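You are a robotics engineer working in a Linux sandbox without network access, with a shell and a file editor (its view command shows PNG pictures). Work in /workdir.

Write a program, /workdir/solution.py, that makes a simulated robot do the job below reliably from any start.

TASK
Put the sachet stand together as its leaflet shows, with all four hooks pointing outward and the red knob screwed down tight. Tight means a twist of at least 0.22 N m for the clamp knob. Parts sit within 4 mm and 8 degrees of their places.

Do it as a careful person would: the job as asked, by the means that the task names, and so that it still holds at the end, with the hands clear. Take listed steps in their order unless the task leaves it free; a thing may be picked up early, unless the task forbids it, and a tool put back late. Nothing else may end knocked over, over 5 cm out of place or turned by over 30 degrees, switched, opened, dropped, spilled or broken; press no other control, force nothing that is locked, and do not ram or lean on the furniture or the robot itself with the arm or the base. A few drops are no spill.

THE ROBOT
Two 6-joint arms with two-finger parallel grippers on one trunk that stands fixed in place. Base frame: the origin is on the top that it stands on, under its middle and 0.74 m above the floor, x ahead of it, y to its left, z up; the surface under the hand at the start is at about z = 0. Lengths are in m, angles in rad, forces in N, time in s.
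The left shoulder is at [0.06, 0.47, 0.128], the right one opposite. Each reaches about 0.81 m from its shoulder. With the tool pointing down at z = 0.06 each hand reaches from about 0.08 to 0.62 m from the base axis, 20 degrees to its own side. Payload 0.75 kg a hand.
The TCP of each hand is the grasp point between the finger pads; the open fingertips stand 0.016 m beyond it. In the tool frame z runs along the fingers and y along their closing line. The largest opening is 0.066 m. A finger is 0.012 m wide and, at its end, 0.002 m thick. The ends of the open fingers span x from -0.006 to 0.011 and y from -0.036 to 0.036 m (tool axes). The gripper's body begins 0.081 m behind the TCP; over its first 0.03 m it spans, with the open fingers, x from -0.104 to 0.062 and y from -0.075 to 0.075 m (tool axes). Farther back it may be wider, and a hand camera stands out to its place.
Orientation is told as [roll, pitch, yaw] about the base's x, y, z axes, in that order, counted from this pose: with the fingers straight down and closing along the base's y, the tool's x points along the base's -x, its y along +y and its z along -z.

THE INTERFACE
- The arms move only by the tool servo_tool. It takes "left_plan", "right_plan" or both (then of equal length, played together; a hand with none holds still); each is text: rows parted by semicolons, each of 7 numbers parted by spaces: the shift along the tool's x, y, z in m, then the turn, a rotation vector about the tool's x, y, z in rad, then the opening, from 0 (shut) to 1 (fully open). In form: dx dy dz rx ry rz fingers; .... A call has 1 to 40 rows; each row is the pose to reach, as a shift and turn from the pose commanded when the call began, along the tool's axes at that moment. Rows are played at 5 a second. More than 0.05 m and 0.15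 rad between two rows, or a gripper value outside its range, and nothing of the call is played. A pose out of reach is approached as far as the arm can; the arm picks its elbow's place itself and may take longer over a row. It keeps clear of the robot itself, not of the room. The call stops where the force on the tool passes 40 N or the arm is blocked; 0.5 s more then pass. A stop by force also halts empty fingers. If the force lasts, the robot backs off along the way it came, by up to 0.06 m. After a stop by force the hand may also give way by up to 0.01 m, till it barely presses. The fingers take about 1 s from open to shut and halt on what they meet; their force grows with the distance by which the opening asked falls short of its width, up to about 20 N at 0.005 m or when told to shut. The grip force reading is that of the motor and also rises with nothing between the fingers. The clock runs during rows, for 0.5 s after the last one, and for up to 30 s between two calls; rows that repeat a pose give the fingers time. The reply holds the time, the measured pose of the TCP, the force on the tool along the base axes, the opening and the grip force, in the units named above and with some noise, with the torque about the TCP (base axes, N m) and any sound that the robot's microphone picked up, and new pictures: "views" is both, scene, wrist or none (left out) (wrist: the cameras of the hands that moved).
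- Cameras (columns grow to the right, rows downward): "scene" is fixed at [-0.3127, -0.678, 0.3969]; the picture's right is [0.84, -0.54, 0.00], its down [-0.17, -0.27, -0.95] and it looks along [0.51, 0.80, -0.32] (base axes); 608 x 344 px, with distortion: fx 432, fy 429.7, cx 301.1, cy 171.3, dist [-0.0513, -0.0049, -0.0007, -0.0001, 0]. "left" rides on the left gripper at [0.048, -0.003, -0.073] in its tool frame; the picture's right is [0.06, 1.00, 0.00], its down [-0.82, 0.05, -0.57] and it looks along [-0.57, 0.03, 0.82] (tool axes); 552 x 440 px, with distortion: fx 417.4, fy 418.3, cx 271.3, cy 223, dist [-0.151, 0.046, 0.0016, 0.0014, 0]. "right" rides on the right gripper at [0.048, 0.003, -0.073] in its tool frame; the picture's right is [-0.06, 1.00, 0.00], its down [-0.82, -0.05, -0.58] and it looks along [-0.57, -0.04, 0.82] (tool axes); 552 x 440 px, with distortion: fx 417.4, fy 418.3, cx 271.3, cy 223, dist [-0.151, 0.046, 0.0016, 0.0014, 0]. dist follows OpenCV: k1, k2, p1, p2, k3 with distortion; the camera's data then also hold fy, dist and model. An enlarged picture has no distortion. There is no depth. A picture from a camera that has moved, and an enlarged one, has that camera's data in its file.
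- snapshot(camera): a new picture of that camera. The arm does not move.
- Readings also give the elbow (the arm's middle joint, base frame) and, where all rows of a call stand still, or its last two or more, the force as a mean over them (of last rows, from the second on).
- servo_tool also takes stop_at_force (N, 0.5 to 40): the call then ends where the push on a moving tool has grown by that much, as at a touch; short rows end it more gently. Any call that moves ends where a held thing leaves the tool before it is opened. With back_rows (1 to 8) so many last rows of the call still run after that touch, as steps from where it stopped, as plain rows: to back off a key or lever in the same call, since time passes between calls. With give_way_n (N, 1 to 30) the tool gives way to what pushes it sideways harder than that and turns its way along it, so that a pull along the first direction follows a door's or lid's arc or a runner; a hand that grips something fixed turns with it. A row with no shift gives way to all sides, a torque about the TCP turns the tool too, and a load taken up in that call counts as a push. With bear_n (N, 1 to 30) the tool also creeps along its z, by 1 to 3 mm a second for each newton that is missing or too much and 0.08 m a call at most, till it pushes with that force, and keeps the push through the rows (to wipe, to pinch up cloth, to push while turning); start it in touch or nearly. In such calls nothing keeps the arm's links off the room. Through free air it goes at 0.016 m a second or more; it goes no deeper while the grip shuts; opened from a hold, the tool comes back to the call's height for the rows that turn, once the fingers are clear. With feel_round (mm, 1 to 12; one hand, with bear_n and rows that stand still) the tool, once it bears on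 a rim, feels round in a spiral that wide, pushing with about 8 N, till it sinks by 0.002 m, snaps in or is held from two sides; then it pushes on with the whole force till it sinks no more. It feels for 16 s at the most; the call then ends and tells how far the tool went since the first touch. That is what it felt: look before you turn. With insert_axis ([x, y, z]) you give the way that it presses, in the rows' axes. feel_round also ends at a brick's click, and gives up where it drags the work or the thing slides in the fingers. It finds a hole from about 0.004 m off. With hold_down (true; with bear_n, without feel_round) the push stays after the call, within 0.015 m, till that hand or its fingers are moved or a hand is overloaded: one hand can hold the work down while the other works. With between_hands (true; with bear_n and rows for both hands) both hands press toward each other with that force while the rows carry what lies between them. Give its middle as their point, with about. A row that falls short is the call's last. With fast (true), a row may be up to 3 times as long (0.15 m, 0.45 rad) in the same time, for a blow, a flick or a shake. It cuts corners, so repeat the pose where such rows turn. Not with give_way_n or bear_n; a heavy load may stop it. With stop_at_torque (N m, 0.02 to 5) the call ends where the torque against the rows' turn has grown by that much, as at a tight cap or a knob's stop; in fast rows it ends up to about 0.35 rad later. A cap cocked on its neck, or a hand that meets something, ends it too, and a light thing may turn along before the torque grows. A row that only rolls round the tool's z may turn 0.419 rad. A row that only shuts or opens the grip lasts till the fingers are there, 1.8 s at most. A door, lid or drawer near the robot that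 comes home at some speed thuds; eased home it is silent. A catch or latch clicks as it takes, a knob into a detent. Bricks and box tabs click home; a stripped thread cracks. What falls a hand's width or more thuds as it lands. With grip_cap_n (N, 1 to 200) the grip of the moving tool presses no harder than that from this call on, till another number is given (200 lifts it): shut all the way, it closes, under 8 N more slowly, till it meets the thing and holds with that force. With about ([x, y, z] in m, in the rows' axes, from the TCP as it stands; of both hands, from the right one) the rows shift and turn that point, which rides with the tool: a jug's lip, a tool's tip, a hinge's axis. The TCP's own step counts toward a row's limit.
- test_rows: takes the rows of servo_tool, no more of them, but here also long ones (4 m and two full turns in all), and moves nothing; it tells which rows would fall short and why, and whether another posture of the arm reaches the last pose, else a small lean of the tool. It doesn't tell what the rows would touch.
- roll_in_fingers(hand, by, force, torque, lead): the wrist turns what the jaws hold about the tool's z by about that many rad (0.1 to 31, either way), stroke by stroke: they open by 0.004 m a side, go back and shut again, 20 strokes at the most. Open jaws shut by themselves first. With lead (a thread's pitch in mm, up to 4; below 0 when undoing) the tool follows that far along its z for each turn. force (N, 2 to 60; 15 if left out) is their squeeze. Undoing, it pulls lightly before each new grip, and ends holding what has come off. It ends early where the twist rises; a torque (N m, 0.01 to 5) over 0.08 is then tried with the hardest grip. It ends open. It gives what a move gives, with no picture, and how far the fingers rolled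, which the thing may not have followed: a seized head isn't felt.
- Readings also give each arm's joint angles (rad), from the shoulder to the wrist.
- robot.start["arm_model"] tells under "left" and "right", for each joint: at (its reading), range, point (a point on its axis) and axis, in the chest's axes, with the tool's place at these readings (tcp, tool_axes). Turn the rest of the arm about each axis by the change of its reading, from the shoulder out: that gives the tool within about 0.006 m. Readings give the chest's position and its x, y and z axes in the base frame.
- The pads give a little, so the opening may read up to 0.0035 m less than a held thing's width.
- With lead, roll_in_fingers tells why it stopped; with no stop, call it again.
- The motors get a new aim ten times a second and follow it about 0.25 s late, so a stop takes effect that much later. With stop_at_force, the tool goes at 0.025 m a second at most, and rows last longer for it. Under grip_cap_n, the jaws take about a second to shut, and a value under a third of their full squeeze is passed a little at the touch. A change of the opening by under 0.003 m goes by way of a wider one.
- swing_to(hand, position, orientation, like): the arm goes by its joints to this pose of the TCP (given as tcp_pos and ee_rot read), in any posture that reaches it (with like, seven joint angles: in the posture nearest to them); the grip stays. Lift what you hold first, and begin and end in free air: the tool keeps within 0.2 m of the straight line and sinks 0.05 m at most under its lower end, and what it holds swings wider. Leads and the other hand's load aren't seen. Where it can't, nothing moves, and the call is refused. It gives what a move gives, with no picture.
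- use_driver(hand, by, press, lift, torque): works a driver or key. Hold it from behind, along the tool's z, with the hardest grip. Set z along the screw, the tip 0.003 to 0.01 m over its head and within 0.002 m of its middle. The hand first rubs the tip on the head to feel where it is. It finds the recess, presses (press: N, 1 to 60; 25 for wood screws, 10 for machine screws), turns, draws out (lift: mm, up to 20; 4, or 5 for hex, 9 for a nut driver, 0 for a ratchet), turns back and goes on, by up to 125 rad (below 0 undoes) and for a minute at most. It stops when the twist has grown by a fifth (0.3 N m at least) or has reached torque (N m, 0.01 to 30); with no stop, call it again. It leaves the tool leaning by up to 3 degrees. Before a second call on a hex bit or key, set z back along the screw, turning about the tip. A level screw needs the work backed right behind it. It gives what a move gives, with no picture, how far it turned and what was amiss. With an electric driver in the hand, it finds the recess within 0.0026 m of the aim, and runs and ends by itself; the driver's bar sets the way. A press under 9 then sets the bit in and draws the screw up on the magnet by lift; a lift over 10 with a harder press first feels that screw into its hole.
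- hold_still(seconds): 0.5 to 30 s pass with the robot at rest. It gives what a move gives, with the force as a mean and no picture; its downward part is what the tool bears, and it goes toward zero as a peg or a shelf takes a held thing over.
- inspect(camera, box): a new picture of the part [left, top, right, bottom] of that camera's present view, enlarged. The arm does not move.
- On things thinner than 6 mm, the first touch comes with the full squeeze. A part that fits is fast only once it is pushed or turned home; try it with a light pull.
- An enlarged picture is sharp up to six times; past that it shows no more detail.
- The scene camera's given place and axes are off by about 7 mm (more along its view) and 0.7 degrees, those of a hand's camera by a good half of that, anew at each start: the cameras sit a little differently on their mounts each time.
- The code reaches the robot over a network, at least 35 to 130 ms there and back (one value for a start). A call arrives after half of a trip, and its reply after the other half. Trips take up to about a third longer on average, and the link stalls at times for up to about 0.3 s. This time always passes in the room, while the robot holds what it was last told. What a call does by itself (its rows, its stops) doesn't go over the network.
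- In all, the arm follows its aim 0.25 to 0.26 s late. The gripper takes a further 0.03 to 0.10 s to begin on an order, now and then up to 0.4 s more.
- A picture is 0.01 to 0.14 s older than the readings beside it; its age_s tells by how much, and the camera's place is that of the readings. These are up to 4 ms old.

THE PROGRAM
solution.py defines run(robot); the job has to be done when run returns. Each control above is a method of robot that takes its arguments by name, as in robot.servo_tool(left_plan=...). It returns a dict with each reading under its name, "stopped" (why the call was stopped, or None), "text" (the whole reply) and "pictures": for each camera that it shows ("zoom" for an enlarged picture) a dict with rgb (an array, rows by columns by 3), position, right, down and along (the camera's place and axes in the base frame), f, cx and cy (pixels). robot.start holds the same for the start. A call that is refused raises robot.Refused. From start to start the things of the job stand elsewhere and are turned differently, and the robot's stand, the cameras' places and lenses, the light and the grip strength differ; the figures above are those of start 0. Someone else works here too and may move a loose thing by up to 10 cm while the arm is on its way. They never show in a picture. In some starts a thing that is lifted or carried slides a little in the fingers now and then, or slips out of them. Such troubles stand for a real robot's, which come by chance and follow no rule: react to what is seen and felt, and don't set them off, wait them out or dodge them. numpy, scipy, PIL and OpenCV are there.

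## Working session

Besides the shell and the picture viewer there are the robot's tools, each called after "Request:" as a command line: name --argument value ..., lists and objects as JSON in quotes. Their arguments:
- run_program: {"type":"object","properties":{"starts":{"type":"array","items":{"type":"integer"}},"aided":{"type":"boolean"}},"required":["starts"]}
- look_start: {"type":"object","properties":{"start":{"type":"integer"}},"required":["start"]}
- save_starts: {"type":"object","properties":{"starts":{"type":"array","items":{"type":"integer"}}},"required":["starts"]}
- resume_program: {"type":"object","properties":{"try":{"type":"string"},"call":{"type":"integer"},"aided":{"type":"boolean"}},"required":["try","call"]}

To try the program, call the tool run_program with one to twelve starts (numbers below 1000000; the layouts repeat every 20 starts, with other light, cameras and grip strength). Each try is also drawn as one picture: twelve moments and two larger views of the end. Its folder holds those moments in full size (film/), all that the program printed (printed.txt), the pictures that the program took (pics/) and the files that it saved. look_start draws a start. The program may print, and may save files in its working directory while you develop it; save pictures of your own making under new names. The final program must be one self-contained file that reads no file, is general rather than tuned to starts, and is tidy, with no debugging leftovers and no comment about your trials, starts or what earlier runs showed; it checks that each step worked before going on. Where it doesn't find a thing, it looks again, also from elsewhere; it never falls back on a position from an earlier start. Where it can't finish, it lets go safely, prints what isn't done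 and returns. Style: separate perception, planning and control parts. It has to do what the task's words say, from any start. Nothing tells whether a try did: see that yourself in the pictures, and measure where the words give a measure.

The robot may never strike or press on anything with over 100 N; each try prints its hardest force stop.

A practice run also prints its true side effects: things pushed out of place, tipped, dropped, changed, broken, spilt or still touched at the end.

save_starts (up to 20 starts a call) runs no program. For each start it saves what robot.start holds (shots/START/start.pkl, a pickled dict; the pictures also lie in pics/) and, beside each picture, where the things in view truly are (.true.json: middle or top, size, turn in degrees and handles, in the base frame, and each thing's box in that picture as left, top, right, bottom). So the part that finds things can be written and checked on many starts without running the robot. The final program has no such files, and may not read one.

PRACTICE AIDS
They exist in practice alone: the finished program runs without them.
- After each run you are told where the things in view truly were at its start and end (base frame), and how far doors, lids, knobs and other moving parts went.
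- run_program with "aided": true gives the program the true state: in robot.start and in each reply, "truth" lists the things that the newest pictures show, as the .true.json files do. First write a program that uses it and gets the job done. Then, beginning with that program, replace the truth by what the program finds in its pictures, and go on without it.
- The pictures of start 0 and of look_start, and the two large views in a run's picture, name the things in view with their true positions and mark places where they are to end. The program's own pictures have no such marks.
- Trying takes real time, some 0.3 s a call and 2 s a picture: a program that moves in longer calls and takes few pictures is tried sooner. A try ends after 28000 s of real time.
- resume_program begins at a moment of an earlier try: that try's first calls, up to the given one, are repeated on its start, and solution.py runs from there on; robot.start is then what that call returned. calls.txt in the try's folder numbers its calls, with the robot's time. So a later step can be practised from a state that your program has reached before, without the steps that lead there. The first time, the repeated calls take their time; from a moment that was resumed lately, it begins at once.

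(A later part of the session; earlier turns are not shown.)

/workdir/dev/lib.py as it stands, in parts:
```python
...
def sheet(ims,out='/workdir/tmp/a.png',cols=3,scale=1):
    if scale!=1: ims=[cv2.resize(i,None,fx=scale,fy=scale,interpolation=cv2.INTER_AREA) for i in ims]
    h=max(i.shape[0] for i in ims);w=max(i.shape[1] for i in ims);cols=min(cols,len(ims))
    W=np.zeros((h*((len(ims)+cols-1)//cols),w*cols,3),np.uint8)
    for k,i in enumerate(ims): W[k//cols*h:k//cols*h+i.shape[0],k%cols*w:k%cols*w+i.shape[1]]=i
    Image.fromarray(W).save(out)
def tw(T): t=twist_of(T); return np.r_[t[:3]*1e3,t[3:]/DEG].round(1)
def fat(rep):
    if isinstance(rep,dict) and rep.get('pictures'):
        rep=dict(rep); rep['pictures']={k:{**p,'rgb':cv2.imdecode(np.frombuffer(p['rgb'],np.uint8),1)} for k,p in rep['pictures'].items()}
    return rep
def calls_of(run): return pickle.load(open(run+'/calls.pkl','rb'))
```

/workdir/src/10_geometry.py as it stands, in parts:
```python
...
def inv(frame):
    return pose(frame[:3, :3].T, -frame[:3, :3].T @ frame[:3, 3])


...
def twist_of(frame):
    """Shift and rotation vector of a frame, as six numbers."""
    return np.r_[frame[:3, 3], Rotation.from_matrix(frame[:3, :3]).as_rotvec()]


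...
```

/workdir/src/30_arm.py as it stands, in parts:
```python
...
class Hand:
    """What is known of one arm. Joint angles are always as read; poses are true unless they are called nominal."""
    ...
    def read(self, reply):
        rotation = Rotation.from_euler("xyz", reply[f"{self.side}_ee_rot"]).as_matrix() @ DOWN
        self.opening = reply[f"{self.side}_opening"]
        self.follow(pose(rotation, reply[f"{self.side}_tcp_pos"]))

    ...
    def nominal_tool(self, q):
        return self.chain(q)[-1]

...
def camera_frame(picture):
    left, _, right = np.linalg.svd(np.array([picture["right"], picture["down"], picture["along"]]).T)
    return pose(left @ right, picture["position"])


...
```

```bash
cd /workdir; cat src/70_control.py; cat dev/lib.py dev/wrap.py dev/build.py; cat tmp/exp.py
```

```text
# ======================================================================================
# Control
# ======================================================================================

LAGS = np.array([[2, 34, 15, 2, 3, 2], [-2, 4, 0, -2, -3, -3]]) * 1e-3  # reading less aim: going down, going up
LAG_DOUBT = np.array([6, 22, 22, 8, 10, 8]) * 1e-3
ROW_SHIFT, ROW_TURN = 0.042, 0.135
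ROWS_PER_CALL = 40


class Arm:
    """Drives one hand. Friction makes each joint trail its aim, so the aims lead by lags learnt on the way."""

    def __init__(self, robot, hand, hands):
        self.robot, self.hand, self.hands = robot, hand, hands
        self.aim = None  # commanded joint angles, while they are known
        self.opening = FULL_OPENING
        self.lags = LAGS.copy()

    def call(self, control, **arguments):
        try:
            reply = getattr(self.robot, control)(**arguments)
        except self.robot.Refused as refusal:
            self.aim = None
            raise Setback(f"the {self.hand.side} arm refused a move: {refusal}") from refusal
        for hand in self.hands:
            hand.read(reply)
        return reply

    def take_aim(self):
        """Rows count from the commanded pose, so command a known one where the arm stands."""
        aim = self.hand.q - self.lags.mean(0)
        tool = self.hand.nominal_tool(aim)
        self.call("swing_to", hand=self.hand.side, position=tool[:3, 3].tolist(), like=np.insert(aim, 2, 0).tolist(),
                  orientation=Rotation.from_matrix(tool[:3, :3] @ DOWN).as_euler("xyz").tolist())
        self.aim = aim

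    def present_aim(self):
        if self.aim is None:
            self.take_aim()
        return self.aim

    def play(self, aims, **options):
        for first in range(0, len(aims), ROWS_PER_CALL):
            batch = aims[first:first + ROWS_PER_CALL]
            back = inv(self.hand.nominal_tool(self.present_aim()))
            rows = [(*twist_of(back @ self.hand.nominal_tool(aim)), self.opening / FULL_OPENING) for aim in batch]
            plan = "; ".join(" ".join(f"{number:.6f}" for number in row) for row in rows)
            reply = self.call("servo_tool", **{f"{self.hand.side}_plan": plan}, views="none", **options)
            self.aim = batch[-1]
            if reply["stopped"] or "reach" in reply["text"] or np.abs(self.hand.q - self.aim).max() > 0.25:
                log(reply["text"])  #D
                self.aim = None
                raise Setback(f"the {self.hand.side} arm stopped: {reply['stopped'] or 'it fell short'}")

    def paced(self, corners, speed):
        """Aims for the rows along a line through joint angles, easing in and out."""
        line = np.vstack([np.linspace(a, b, 12) for a, b in zip(corners, corners[1:])])
        tools = [self.hand.nominal_tool(q) for q in line]
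        moves = np.array([twist_of(inv(a) @ b) for a, b in zip(tools, tools[1:])])
        rows = np.maximum(np.linalg.norm(moves[:, :3], axis=1) / ROW_SHIFT, np.linalg.norm(moves[:, 3:], axis=1) / ROW_TURN)
        gone = np.r_[0, np.cumsum(rows / speed + 1e-9)]
        for count in itertools.count(1):
            pace = np.minimum(np.minimum(np.arange(1, count + 1) * 0.45, np.arange(count, 0, -1) * 0.35), 1)
            if pace.sum() >= gone[-1]:
                times = np.cumsum(pace) * gone[-1] / pace.sum()
                return list(np.transpose([np.interp(times, gone, angles) for angles in line.T]))

    def learn_lags(self, rising, joints):
        seen = np.clip(self.hand.q - self.aim, LAGS[rising, range(6)] - LAG_DOUBT, LAGS[rising, range(6)] + LAG_DOUBT)
        self.lags[rising, range(6)] += 0.75 * joints * (seen - self.lags[rising, range(6)])

    def travel(self, postures, speed=1.0, free=True):
        """Go through postures; free says that nothing is touched on the way."""
        corners, last = [self.present_aim()], self.hand.q
        lag = last - self.aim
        for q in postures:
            rising, moving = (q > last).astype(int), np.abs(q - last) > 0.002
            lag = np.where(moving, self.lags[rising, range(6)], lag)
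            corners.append(q - lag)
            last = q
        self.play(self.paced(corners, speed))
        if free:
            self.learn_lags(rising, moving)

    def glide(self, tool, speed=0.5, free=True):
        """Take the tool to a pose along a straight line."""
        count = int(distance(self.hand.tool, tool) / 0.025) + 1
        postures = self.hand.joints([blend(self.hand.tool, tool, (k + 1) / count) for k in range(count)])
        if (np.minimum(postures - LOWEST, HIGHEST - postures) < -0.1).any():
            raise Setback(f"the {self.hand.side} arm cannot reach that far")
        self.travel(postures, speed, free)

    def error(self, tool, point):
        """What is missing to a pose: the shift of a point, given in the tool's axes, and the turn; in the base's axes."""
        return np.r_[apply(tool, point) - apply(self.hand.tool, point), twist_of(tool @ inv(self.hand.tool))[3:]]

    def nudge(self, tool, point, free=True):
        """One small step towards a pose, by as few joints as may be and minding the point more than the turn."""
        weights = np.array([1, 1, 0.6, 0.06, 0.06, 0.06])
        slopes = self.hand.jacobian(self.hand.q, apply(self.hand.tool, point)) * weights[:, None]
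        damping = np.diag([0.03, 0.04, 0.04, 0.03, 0.02, 0.01]) ** 2
        step = np.linalg.solve(slopes.T @ slopes + damping, slopes.T @ (self.error(tool, point) * weights))
        rising, moving = (step > 0).astype(int), np.abs(step) * np.linalg.norm(slopes, axis=0) > 0.12 * MM
        aim = np.where(moving, self.hand.q + step - self.lags[rising, range(6)], self.present_aim())
        self.play([(self.aim + aim) / 2, aim])
        if free:
            self.learn_lags(rising, moving)

    def settle(self, tool, point=FINGERTIP, within=(0.7, 1.2), tries=4):
        """Bring the tool to a nearby pose, to within so many mm sideways and in height."""
        for _ in range(tries):
            error = self.error(tool, point)
            if (np.hypot(*error[:2]) < within[0] * MM and abs(error[2]) < within[1] * MM
                    and np.linalg.norm(error[3:]) < 0.8 * DEG):
                break
            self.nudge(tool, point)
        log("   settled", self.hand.side, (self.error(tool, point) * 1e3).round(1))  #D

    def set_fingers(self, opening):
        self.opening = float(np.clip(opening, 0, FULL_OPENING))
        self.play([self.present_aim()] * 2)
import glob,pickle,sys,os,json,time
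os.environ.setdefault('OPENBLAS_NUM_THREADS','1')
for _f in sorted(glob.glob('/workdir/src/[0-9]*.py')): exec(compile(open(_f).read(),_f,'exec'))
np.set_printoptions(precision=3,suppress=True,linewidth=190)
from PIL import Image
def log(*a): print(*a)
campose=camera_frame
def draw(view,bodies,blockers=(),scale=1,reach=2,label='',screens=False):
    im=cv2.resize(view.rgb,None,fx=scale,fy=scale,interpolation=cv2.INTER_CUBIC)
    if screens:
        m=cv2.resize(view.unscreened(),None,fx=scale,fy=scale,interpolation=0); im[m==0]=im[m==0]*.7+np.array([0,0,76])
    for b in bodies:
        if b.frame is None: continue
        o=Outline(view,b,[*view.screens,*blockers],4).match(reach)
        if not len(o.pixels): continue
        e=np.abs(o.misfit()[0])
        for p,t,ee in zip(o.pixels,o.trust,e):
            c=(0,255,0) if t>.5 and ee<1 else (0,200,255) if t>.3 and ee<2 else (255,0,255)
            cv2.circle(im,tuple((((p+.5)*scale-.5)*8).astype(int)),8 if scale>1 else 6,c,-1,cv2.LINE_AA,3)
    cv2.putText(im,label,(4,14),0,.5,(255,0,255),1,cv2.LINE_AA)
    return im
def sheet(ims,out='/workdir/tmp/a.png',cols=3,scale=1):
    if scale!=1: ims=[cv2.resize(i,None,fx=scale,fy=scale,interpolation=cv2.INTER_AREA) for i in ims]
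    h=max(i.shape[0] for i in ims);w=max(i.shape[1] for i in ims);cols=min(cols,len(ims))
    W=np.zeros((h*((len(ims)+cols-1)//cols),w*cols,3),np.uint8)
    for k,i in enumerate(ims): W[k//cols*h:k//cols*h+i.shape[0],k%cols*w:k%cols*w+i.shape[1]]=i
    Image.fromarray(W).save(out)
def tw(T): t=twist_of(T); return np.r_[t[:3]*1e3,t[3:]/DEG].round(1)
def fat(rep):
    if isinstance(rep,dict) and rep.get('pictures'):
        rep=dict(rep); rep['pictures']={k:{**p,'rgb':cv2.imdecode(np.frombuffer(p['rgb'],np.uint8),1)} for k,p in rep['pictures'].items()}
    return rep
def calls_of(run): return pickle.load(open(run+'/calls.pkl','rb'))

# ---- development wrapper (not part of the final program)
import pickle as _pickle, time as _time
np.set_printoptions(precision=3, suppress=True, linewidth=200)
_T = [0.0, 0]
def log(*a): print("[%3d %5.1f]" % (_T[1], _T[0]), *a, flush=True)
def tw(T): t = twist_of(T); return np.r_[t[:3] * 1e3, t[3:] / DEG].round(1)
class _Recorder:
    def __init__(s, robot):
        s._r = robot; s.start = robot.start; s.Refused = robot.Refused; s.calls = [("start", {}, s.slim(robot.start))]
    def slim(s, rep):
        rep = dict(rep)
        if rep.get("pictures"):
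            rep["pictures"] = {k: {**p, "rgb": cv2.imencode(".png", p["rgb"], [16, 1])[1].tobytes()} for k, p in rep["pictures"].items()}
        return rep
    def __getattr__(s, name):
        def call(**kw):
            try: rep = getattr(s._r, name)(**kw)
            except s.Refused as e:
                s.calls.append((name, kw, str(e))); raise
            s.calls.append((name, kw, s.slim(rep))); _T[0] = rep.get("time_s", _T[0]); _T[1] += 1
            return rep
        return call
_run = run
def run(robot):
    rec = _Recorder(robot); t = _time.process_time()
    try: _run(rec)
    finally:
        log("cpu %.0f s, pictures %d" % (_time.process_time() - t, sum(len(c[2].get("pictures") or ()) for c in rec.calls if isinstance(c[2], dict))))
        _pickle.dump(rec.calls, open("calls.pkl", "wb"))
#!/usr/bin/env python3
"""build.py [final | extra.py]: concatenates src/ into solution.py"""
import glob,sys,re
src=''.join(open(f).read()+'\n' for f in sorted(glob.glob('/workdir/src/[0-9]*.py')))
if sys.argv[1:]==['final']:
    src='\n'.join(l for l in src.split('\n') if not l.rstrip().endswith('#D'))
    src=re.sub(r'\n+(?=# ={80,}\n# [A-Z])','\n\n\n',src).rstrip()+'\n'
else:
    for f in sys.argv[1:]: src+='\n'+open(f).read()
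    src+=open('/workdir/dev/wrap.py').read()
open('/workdir/solution.py','w').write(src); compile(src,'solution.py','exec'); print(src.count('\n'),'lines')
SURVEY = [((.22,.33,.3),-70,0,0),((.33,.16,.29),70,28,-50),((.27,.14,.28),-70,14,-30),((.2,.16,.28),-115,15,-150),((.27,.3,.29),175,8,60)]
def survey_pose(hand,k):
    p,yaw,lean,ld=SURVEY[k]; m=1 if hand.side=='left' else -1
    d=np.array([np.cos(ld*m*DEG),np.sin(ld*m*DEG),0])
    return shift(p[0],p[1]*m,p[2])@turn(np.cross(d,Z),lean*DEG)@turn(Z,yaw*m*DEG)@pose(DOWN)
def run(robot):
    hands=[Hand(s,robot.start) for s in('left','right')]; arms=[Arm(robot,h,hands) for h in hands]
    for a in arms: a.travel([a.hand.joints(survey_pose(a.hand,0))])
    for a in arms:
        for k in (0,1,2,3,4):
            q=a.hand.joints(survey_pose(a.hand,k))
            if k: a.travel([q])
            log(k,q,((a.hand.q-q)*1e3).round(0),tw(inv(survey_pose(a.hand,k))@a.hand.tool))
            r=robot.snapshot(camera=a.hand.side)
        a.travel([a.hand.joints(survey_pose(a.hand,0))])
    log(r.keys(),r['text'])
    robot.snapshot(camera='scene')
```

View /workdir/start0/pics/000_scene.png

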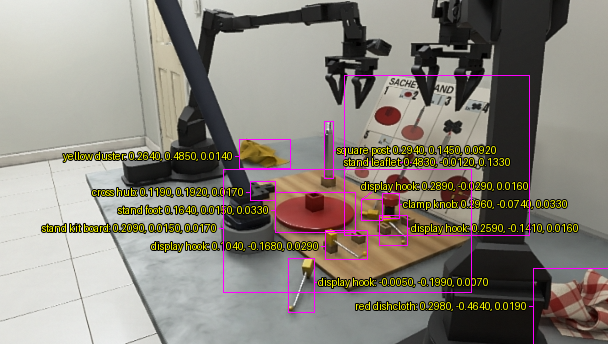

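```bash
cd /workdir; cat > tmp/v.py <<'E'
exec(open('/workdir/dev/lib.py').read())
c=calls_of('runs/010_start'+sys.argv[1])
ims=[]
for n,k,r in c:
    r=fat(r)
    if isinstance(r,dict) and r.get('pictures'):
        for cam,p in r['pictures'].items():
            if n!='start': ims.append(p['rgb'])
sheet(ims,cols=4,scale=.7)
print([ (n) for n,k,r in c])
r=c[0][2]; print(r.keys()); print(json.dumps(r['truth'])[:2500])
E
python3 tmp/v.py 5; cat shots/0/pics/*scene.true.json | head -c 1500
```

```text
['start', 'swing_to', 'servo_tool', 'swing_to', 'servo_tool', 'snapshot', 'servo_tool', 'snapshot', 'servo_tool', 'snapshot', 'servo_tool', 'snapshot', 'servo_tool', 'snapshot', 'servo_tool', 'snapshot', 'servo_tool', 'snapshot', 'servo_tool', 'snapshot', 'servo_tool', 'snapshot', 'servo_tool', 'snapshot', 'servo_tool', 'snapshot']
dict_keys(['stopped', 'text', 'time_s', 'left_tcp_pos', 'left_ee_rot', 'left_force', 'left_wrist_torque', 'left_opening', 'left_finger_force', 'left_joint angles', 'left_elbow', 'right_tcp_pos', 'right_ee_rot', 'right_force', 'right_wrist_torque', 'right_opening', 'right_finger_force', 'right_joint angles', 'right_elbow', 'chest position', 'chest axes', 'truth', 'pictures', 'arm_model'])
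[{"name": "stand foot", "centre": [0.212, -0.058, 0.033], "size": [0.17, 0.17, 0.048], "yaw": -90.0, "tilt": 0, "foot_top_z": [0.009, 0.057]}, {"name": "square post", "centre": [0.343, 0.071, 0.092], "size": [0.016, 0.016, 0.165], "yaw": -90.0, "tilt": 0, "foot_top_z": [0.009, 0.174]}, {"name": "cross hub", "centre": [0.197, 0.099, 0.017], "size": [0.082, 0.082, 0.016], "yaw": 110.0, "tilt": 0, "foot_top_z": [0.009, 0.025]}, {"name": "display hook", "centre": [0.251, -0.284, 0.016], "size": [0.103, 0.014, 0.037], "yaw": -168.0, "tilt": 90, "foot_top_z": [0.009, 0.023]}, {"name": "display hook", "centre": [0.371, 0.004, 0.016], "size": [0.103, 0.014, 0.037], "yaw": -114.0, "tilt": 90, "foot_top_z": [0.009, 0.023]}, {"name": "display hook", "centre": [0.183, -0.193, 0.016], "size": [0.103, 0.014, 0.037], "yaw": 107.0, "tilt": 90, "foot_top_z": [0.009, 0.023]}, {"name": "display hook", "centre": [0.105, -0.267, 0.016], "size": [0.103, 0.014, 0.037], "yaw": 117.0, "tilt": 90, "foot_top_z": [0.009, 0.023]}, {"name": "clamp knob", "centre": [0.024, 0.146, 0.024], "size": [0.035, 0.035, 0.047], "yaw": -151.0, "tilt": 180, "foot_top_z": [0.0, 0.047]}, {"name": "stand kit board", "centre": [0.257, -0.059, 0.017], "size": [0.5, 0.3, 0.034], "yaw": -90.0, "tilt": 0, "foot_top_z": [0.0, 0.034]}, {"name": "stand leaflet", "centre": [0.526, -0.023, 0.133], "size": [0.42, 0.193, 0.265], "yaw": -90.0, "tilt": 0, "foot_top_z": [0.0, 0.265]}, {"name": "red dishcloth", "centre": [0.348, -0.514, 0.019], "corners": [[0.277, -0.469, 0.009], [0.362, -0.597, 0.002], [0.438, -0.529, 0.008], [0.374, -0.443, 0.006]], "top_z": 0.063}]
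{"time_s": 0.0, "things": [{"name": "stand foot", "centre": [0.164, 0.015, 0.033], "size": [0.17, 0.17, 0.048], "yaw": -90.0, "tilt": 0, "foot_top_z": [0.009, 0.057], "box": [275, 192, 355, 232]}, {"name": "square post", "centre": [0.294, 0.145, 0.092], "size": [0.016, 0.016, 0.165], "yaw": -90.0, "tilt": 0, "foot_top_z": [0.009, 0.174], "box": [324, 121, 333, 178]}, {"name": "cross hub", "centre": [0.119, 0.192, 0.017], "size": [0.082, 0.082, 0.016], "yaw": 177.0, "tilt": 0, "foot_top_z": [0.009, 0.025], "box": [250, 181, 275, 200]}, {"name": "display hook", "centre": [0.104, -0.168, 0.029], "size": [0.103, 0.014, 0.037], "yaw": -90.0, "tilt": 0, "foot_top_z": [0.01, 0.047], "box": [325, 230, 367, 259]}, {"name": "display hook", "centre": [-0.005, -0.199, 0.007], "size": [0.103, 0.014, 0.037], "yaw": -139.0, "tilt": 16, "foot_top_z": [-0.025, 0.04], "box": [288, 258, 314, 312]}, {"name": "display hook", "centre": [0.259, -0.141, 0.016], "size": [0.103, 0.014, 0.037], "yaw": -107.0, "tilt": 90, "foot_top_z": [0.009, 0.023], "box": [379, 215, 407, 245]}, {"name": "display hook", "centre": [0.289, -0.029, 0.016], "size": [0.103, 0.014, 0.037], "yaw": 40.0, "tilt": 90, "foot_top_z": [0.009, 0.023], "box": [361, 199, 382, 220]}, {"name": "clamp knob", "centre": [0.296, -0.074, 0.033], "size": [0.035, 0.035, 0.047], "yaw": -74.0, "tilt": 0, "foot_top_z": [0.009, 0.056], "box": [382, 193, 399, 218]}, {"name": "stand leaflet", "centre": [0.483, -0.012, 0.133], "size": [0.42, 0.193, 
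```

View /workdir/tmp/a.png

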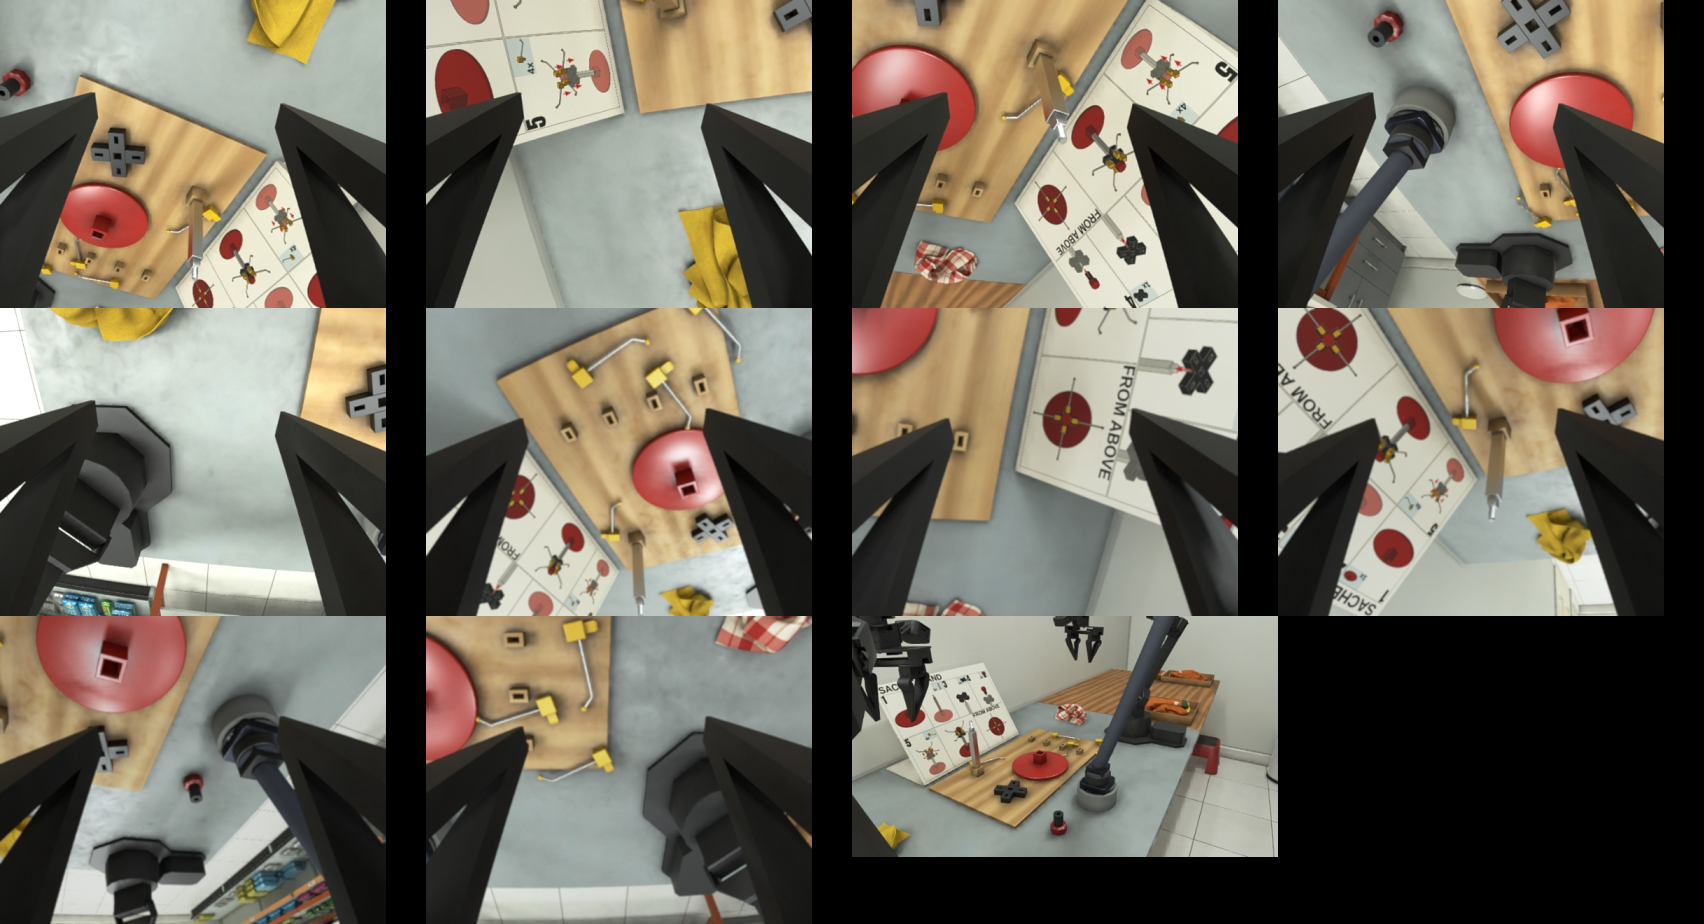

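```bash
cd /workdir
cat > tmp/v.py <<'E'
exec(open('/workdir/dev/lib.py').read())
for s in (0,5,7):
  c=calls_of('runs/010_start%d'%s)
  hs={k:Hand(k,fat(c[0][2])) for k in('left','right')}
  for k in hs: print(s,k,'start',tw(hs[k].nominal_mount))
  for n,k,r in c[1:]:
    if n=='snapshot':
        cam=k['camera']
        if cam in hs: print('  ',cam,tw(inv(hs[cam].nominal_tool(hs[cam].q))@camera_frame(r['pictures'][cam])))
    else:
        for h in hs.values(): h.read(r)
p=r['pictures']['scene']; print({k:v for k,v in p.items() if k!='rgb'})
E
python3 tmp/v.py | head -42
```

```text
0 left start [ 47.1  -2.5 -72.  -28.1 -26.4  83.7]
0 right start [ 48.3   3.9 -73.1 -26.8 -28.5  90.3]
   left [ 47.8  -2.5 -72.3 -28.  -26.4  83.6]
   left [ 47.3  -2.9 -72.4 -28.1 -26.4  83.5]
   left [ 48.1  -2.4 -72.2 -28.  -26.4  83.7]
   left [ 48.4  -2.9 -72.3 -28.  -26.5  83.7]
   left [ 48.1  -3.3 -72.  -28.  -26.5  83.6]
   right [ 47.1   3.6 -73.1 -26.9 -28.5  90.3]
   right [ 48.9   2.7 -72.8 -26.9 -28.4  90.3]
   right [ 47.2   3.2 -73.2 -26.9 -28.4  90. ]
   right [ 46.6   2.6 -72.9 -27.  -28.5  90.2]
   right [ 47.5   1.9 -73.4 -26.9 -28.6  90.2]
5 left start [ 47.6  -3.2 -72.1 -28.1 -26.6  83.7]
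5 right start [ 46.5   3.5 -73.3 -26.9 -28.6  90.2]
   left [ 47.4  -3.  -72.2 -28.1 -26.4  83.8]
   left [ 47.6  -3.3 -72.  -28.1 -26.5  83.7]
   left [ 47.3  -3.  -72.  -28.2 -26.5  83.8]
   left [ 47.9  -2.4 -71.9 -28.  -26.5  83.7]
   left [ 47.8  -2.4 -72.4 -27.9 -26.3  83.7]
   right [ 46.7   1.9 -73.2 -26.8 -28.6  90.2]
   right [ 47.9   4.1 -72.6 -27.  -28.5  90.3]
   right [ 46.9   2.1 -72.6 -26.8 -28.6  90.2]
   right [ 48.1   1.9 -73.3 -27.  -28.7  90.2]
   right [ 49.2   2.8 -73.  -26.9 -28.4  90.2]
7 left start [ 47.6  -2.4 -72.3 -28.  -26.4  83.6]
7 right start [ 48.6   3.  -73.3 -26.9 -28.4  90.1]
   left [ 48.3  -2.5 -72.4 -28.  -26.4  83.7]
   left [ 47.2  -2.6 -72.6 -28.1 -26.4  83.6]
   left [ 48.   -2.9 -72.2 -28.  -26.3  83.8]
   left [ 48.3  -3.5 -72.6 -28.  -26.4  83.5]
   left [ 47.9  -3.2 -72.1 -28.1 -26.5  83.6]
   right [ 47.7   3.8 -73.2 -27.  -28.5  90.2]
   right [ 48.8   2.3 -73.4 -26.8 -28.4  90.2]
   right [ 47.6   3.4 -73.6 -26.9 -28.5  90.1]
   right [ 47.    3.8 -73.3 -27.  -28.5  90.2]
   right [ 47.1   2.7 -73.5 -26.8 -28.6  90. ]
{'position': array([-0.297, -0.636,  0.483]), 'right': array([ 0.755, -0.655,  0.   ]), 'down': array([-0.265, -0.306, -0.914]), 'along': array([ 0.599,  0.691, -0.405]), 'f': 446.2, 'cx': 301.1, 'cy': 171.3, 'fy': 443.9, 'dist': array([-0.051, -0.005, -0.001, -0.   ,  0.   ]), 'model': 'radial', 'age_s': 0.044}
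```

```bash
cd /workdir; cat > tmp/v.py <<'E'
exec(open('/workdir/dev/lib.py').read())
np.set_printoptions(precision=5)
c=calls_of('runs/010_start0')
for n,k,r in c[:9]:
    if 'right_tcp_pos' in r: print(n,r['time_s'],r['right_tcp_pos'],r['right_ee_rot'],r['right_joint angles'])
for n,k,r in c[9:14]:
    if 'right_tcp_pos' in r: print(n,r['time_s'],r['right_tcp_pos'],r['right_ee_rot'],r['right_joint angles'])
p=c[5][2]['pictures']['left']; print({k:v for k,v in p.items() if k!='rgb'})
print(c[5][2]['text'],c[5][2]['taken'])
for side in('left','right'):
  a=[]
  for s in range(20):
    st=pickle.load(open(f'shots/{s}/start.pkl','rb')); h=Hand(side,st); a.append(np.r_[twist_of(h.nominal_mount)*np.r_[1e3,1e3,1e3,57.3,57.3,57.3]])
  print(side,np.mean(a,0),np.std(a,0))
E
python3 tmp/v.py | head -42
```

```text
start 0.0 [0.3139, -0.1653, 0.2702] [-0.007, 0.007, 0.004] [0.876, 0.148, 0.0, 1.241, 0.002, 1.763, 0.873]
swing_to 0.9 [0.3139, -0.1655, 0.2702] [-0.007, 0.007, 0.002] [0.876, 0.148, 0.0, 1.241, 0.002, 1.763, 0.873]
servo_tool 3.7 [0.3139, -0.1655, 0.2703] [-0.007, 0.007, 0.002] [0.876, 0.148, 0.0, 1.241, 0.002, 1.763, 0.873]
swing_to 4.5 [0.3138, -0.1653, 0.2704] [-0.007, 0.009, 0.002] [0.876, 0.148, 0.0, 1.241, 0.003, 1.763, 0.873]
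servo_tool 7.3 [0.2182, -0.3312, 0.3037] [-0.01, -0.019, 1.222] [0.721, -0.471, 0.0, 1.768, 0.0, 1.822, -0.503]
servo_tool 12.3 [0.2174, -0.3319, 0.303] [-0.01, -0.018, 1.222] [0.721, -0.473, 0.0, 1.772, -0.002, 1.824, -0.503]
servo_tool 17.3 [0.2171, -0.3324, 0.3027] [-0.01, -0.016, 1.222] [0.719, -0.475, 0.0, 1.773, -0.002, 1.824, -0.503]
servo_tool 19.9 [0.217, -0.3324, 0.3028] [-0.01, -0.016, 1.222] [0.719, -0.475, 0.0, 1.773, -0.002, 1.824, -0.503]
servo_tool 23.1 [0.2169, -0.3326, 0.3028] [-0.01, -0.016, 1.222] [0.719, -0.475, 0.0, 1.775, -0.002, 1.824, -0.503]
{'position': array([0.1986, 0.3767, 0.3742]), 'right': array([0.9164, 0.4001, 0.0073]), 'down': array([ 0.3204, -0.7444,  0.5858]), 'along': array([ 0.2399, -0.5346, -0.8104]), 'f': 417.4, 'cx': 271.3, 'cy': 223.0, 'fy': 418.3, 'dist': array([-0.151 ,  0.046 ,  0.0016,  0.0014,  0.    ]), 'model': 'radial', 'age_s': 0.033}
taken 
left [ 47.77077  -2.83066 -72.3075  -28.10718 -26.463    83.64479] [0.30198 0.2812  0.19115 0.07365 0.05539 0.05165]
right [ 47.65728   2.81707 -73.11365 -26.89928 -28.51904  90.23694] [0.76631 0.67811 0.23224 0.08316 0.06334 0.05561]
```

```bash
cd /workdir; cat > tmp/v.py <<'E'
exec(open('/workdir/dev/lib.py').read())
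np.set_printoptions(precision=2)
for side in('left','right'):
  a=[];b=[];d=[]
  for s in range(20):
    st=pickle.load(open(f'shots/{s}/start.pkl','rb')); h=Hand(side,st); S=np.r_[1e3,1e3,1e3,57.3,57.3,57.3]
    q=np.delete(st[side+'_joint angles'],2)
    a.append(twist_of(h.nominal_mount)*S); b.append(twist_of(inv(h.nominal_tool(q))@camera_frame(st['pictures'][side]))*S); d.append((q-h.q)*1e3)
    if side=='right' and s<10: print(a[-1],b[-1],d[-1],st['chest position'])
  print(side,np.mean(a,0),np.std(a,0)); print(np.mean(b,0),np.std(b,0)); print(np.mean(d,0),np.std(d,0))
E
python3 tmp/v.py | head -42; grep -n "" runs/004_start10/calls.txt | head -30 | cut -c1-150
```

```text
left [ 47.77  -2.83 -72.31 -28.11 -26.46  83.64] [0.3  0.28 0.19 0.07 0.06 0.05]
[ 47.7   -2.86 -72.63 -28.15 -26.47  83.59] [0.45 0.41 0.47 0.07 0.11 0.06]
[-0.04 -0.77  2.59  0.66 -1.49 -0.89] [0.7  1.25 2.65 1.04 1.47 0.84]
[ 48.3    3.88 -73.09 -26.84 -28.54  90.29] [ 47.75   4.07 -73.04 -26.89 -28.59  90.24] [ 0.34 -1.67  2.27  1.13 -0.06  1.2 ] [-0.0, -0.0002, 0.1282]
[ 47.91   1.89 -72.88 -26.94 -28.46  90.21] [ 47.78   1.81 -73.17 -26.88 -28.58  90.29] [ 0.14 -0.51  1.68  1.45 -1.56 -1.39] [-0.0001, 0.0001, 0.1279]
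[ 46.25   2.24 -72.31 -27.02 -28.57  90.18] [ 46.01   2.04 -72.43 -26.94 -28.65  90.17] [ 0.51 -0.6   1.1   1.08 -1.8   0.4 ] [-0.0001, 0.0, 0.1281]
[ 48.48   3.29 -73.05 -26.84 -28.42  90.25] [ 47.93   3.28 -73.54 -26.91 -28.56  90.39] [ 0.81 -0.28  2.34  1.59 -0.68 -2.18] [0.0, 0.0, 0.1278]
[ 46.97   3.29 -73.39 -26.84 -28.49  90.18] [ 46.67   3.26 -73.46 -26.89 -28.53  90.29] [ 0.69 -0.07  0.46  0.02  0.66 -1.2 ] [-0.0, 0.0001, 0.1281]
[ 46.47   3.49 -73.29 -26.92 -28.6   90.26] [ 46.34   3.56 -73.68 -27.03 -28.66  90.31] [-0.11 -0.03  1.66  0.87  0.21 -0.84] [-0.0002, -0.0002, 0.128]
[ 47.01   2.19 -73.3  -26.96 -28.47  90.34] [ 46.81   2.22 -73.59 -26.94 -28.57  90.3 ] [-0.14 -0.88  2.33  1.51 -1.99  0.01] [-0.0001, -0.0, 0.128]
[ 48.57   2.99 -73.28 -26.86 -28.41  90.15] [ 48.65   2.95 -74.07 -26.96 -28.48  90.26] [-0.14  0.74  2.    0.68 -0.91 -1.99] [-0.0, -0.0, 0.1279]
[ 48.01   3.68 -73.19 -26.89 -28.54  90.19] [ 47.98   4.15 -73.44 -26.94 -28.46  90.16] [-0.69 -0.97  1.97 -1.03 -0.44  0.36] [0.0001, -0.0001, 0.1279]
[ 48.89   2.4  -73.14 -26.82 -28.45  90.21] [ 48.2    2.28 -72.84 -26.87 -28.65  90.28] [ 0.77 -0.51  0.14  2.67  1.19 -1.14] [-0.0, -0.0, 0.128]
right [ 47.66   2.82 -73.11 -26.9  -28.52  90.24] [0.77 0.68 0.23 0.08 0.06 0.06]
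[ 47.52   2.85 -73.38 -26.93 -28.58  90.26] [0.7  0.77 0.37 0.06 0.06 0.05]
[-0.03 -0.28  1.44  0.77 -0.64 -0.53] [0.81 0.67 0.91 0.89 1.08 0.96]
1:1 1.8 s servo_tool
2:2 3.6 s servo_tool
3:3 5.3 s servo_tool
4:4 7.3 s servo_tool
5:5 10.5 s servo_tool
6:6 10.5 s inspect
7:7 13.3 s servo_tool
8:8 13.4 s inspect
9:9 16.3 s servo_tool
10:10 16.4 s inspect
11:11 18.4 s servo_tool
12:12 18.4 s inspect
13:13 19.2 s servo_tool
14:14 20.0 s servo_tool
15:15 20.1 s inspect
16:16 22.8 s servo_tool
17:17 22.9 s inspect
18:18 24.9 s servo_tool
19:19 27.2 s servo_tool
20:20 27.3 s inspect
21:21 29.2 s servo_tool
22:22 29.3 s inspect
23:23 31.5 s servo_tool
24:24 33.0 s servo_tool
25:25 33.1 s inspect
26:26 34.9 s servo_tool
27:27 36.6 s servo_tool
28:28 38.6 s servo_tool
29:29 40.6 s servo_tool
30:30 42.5 s servo_tool
```

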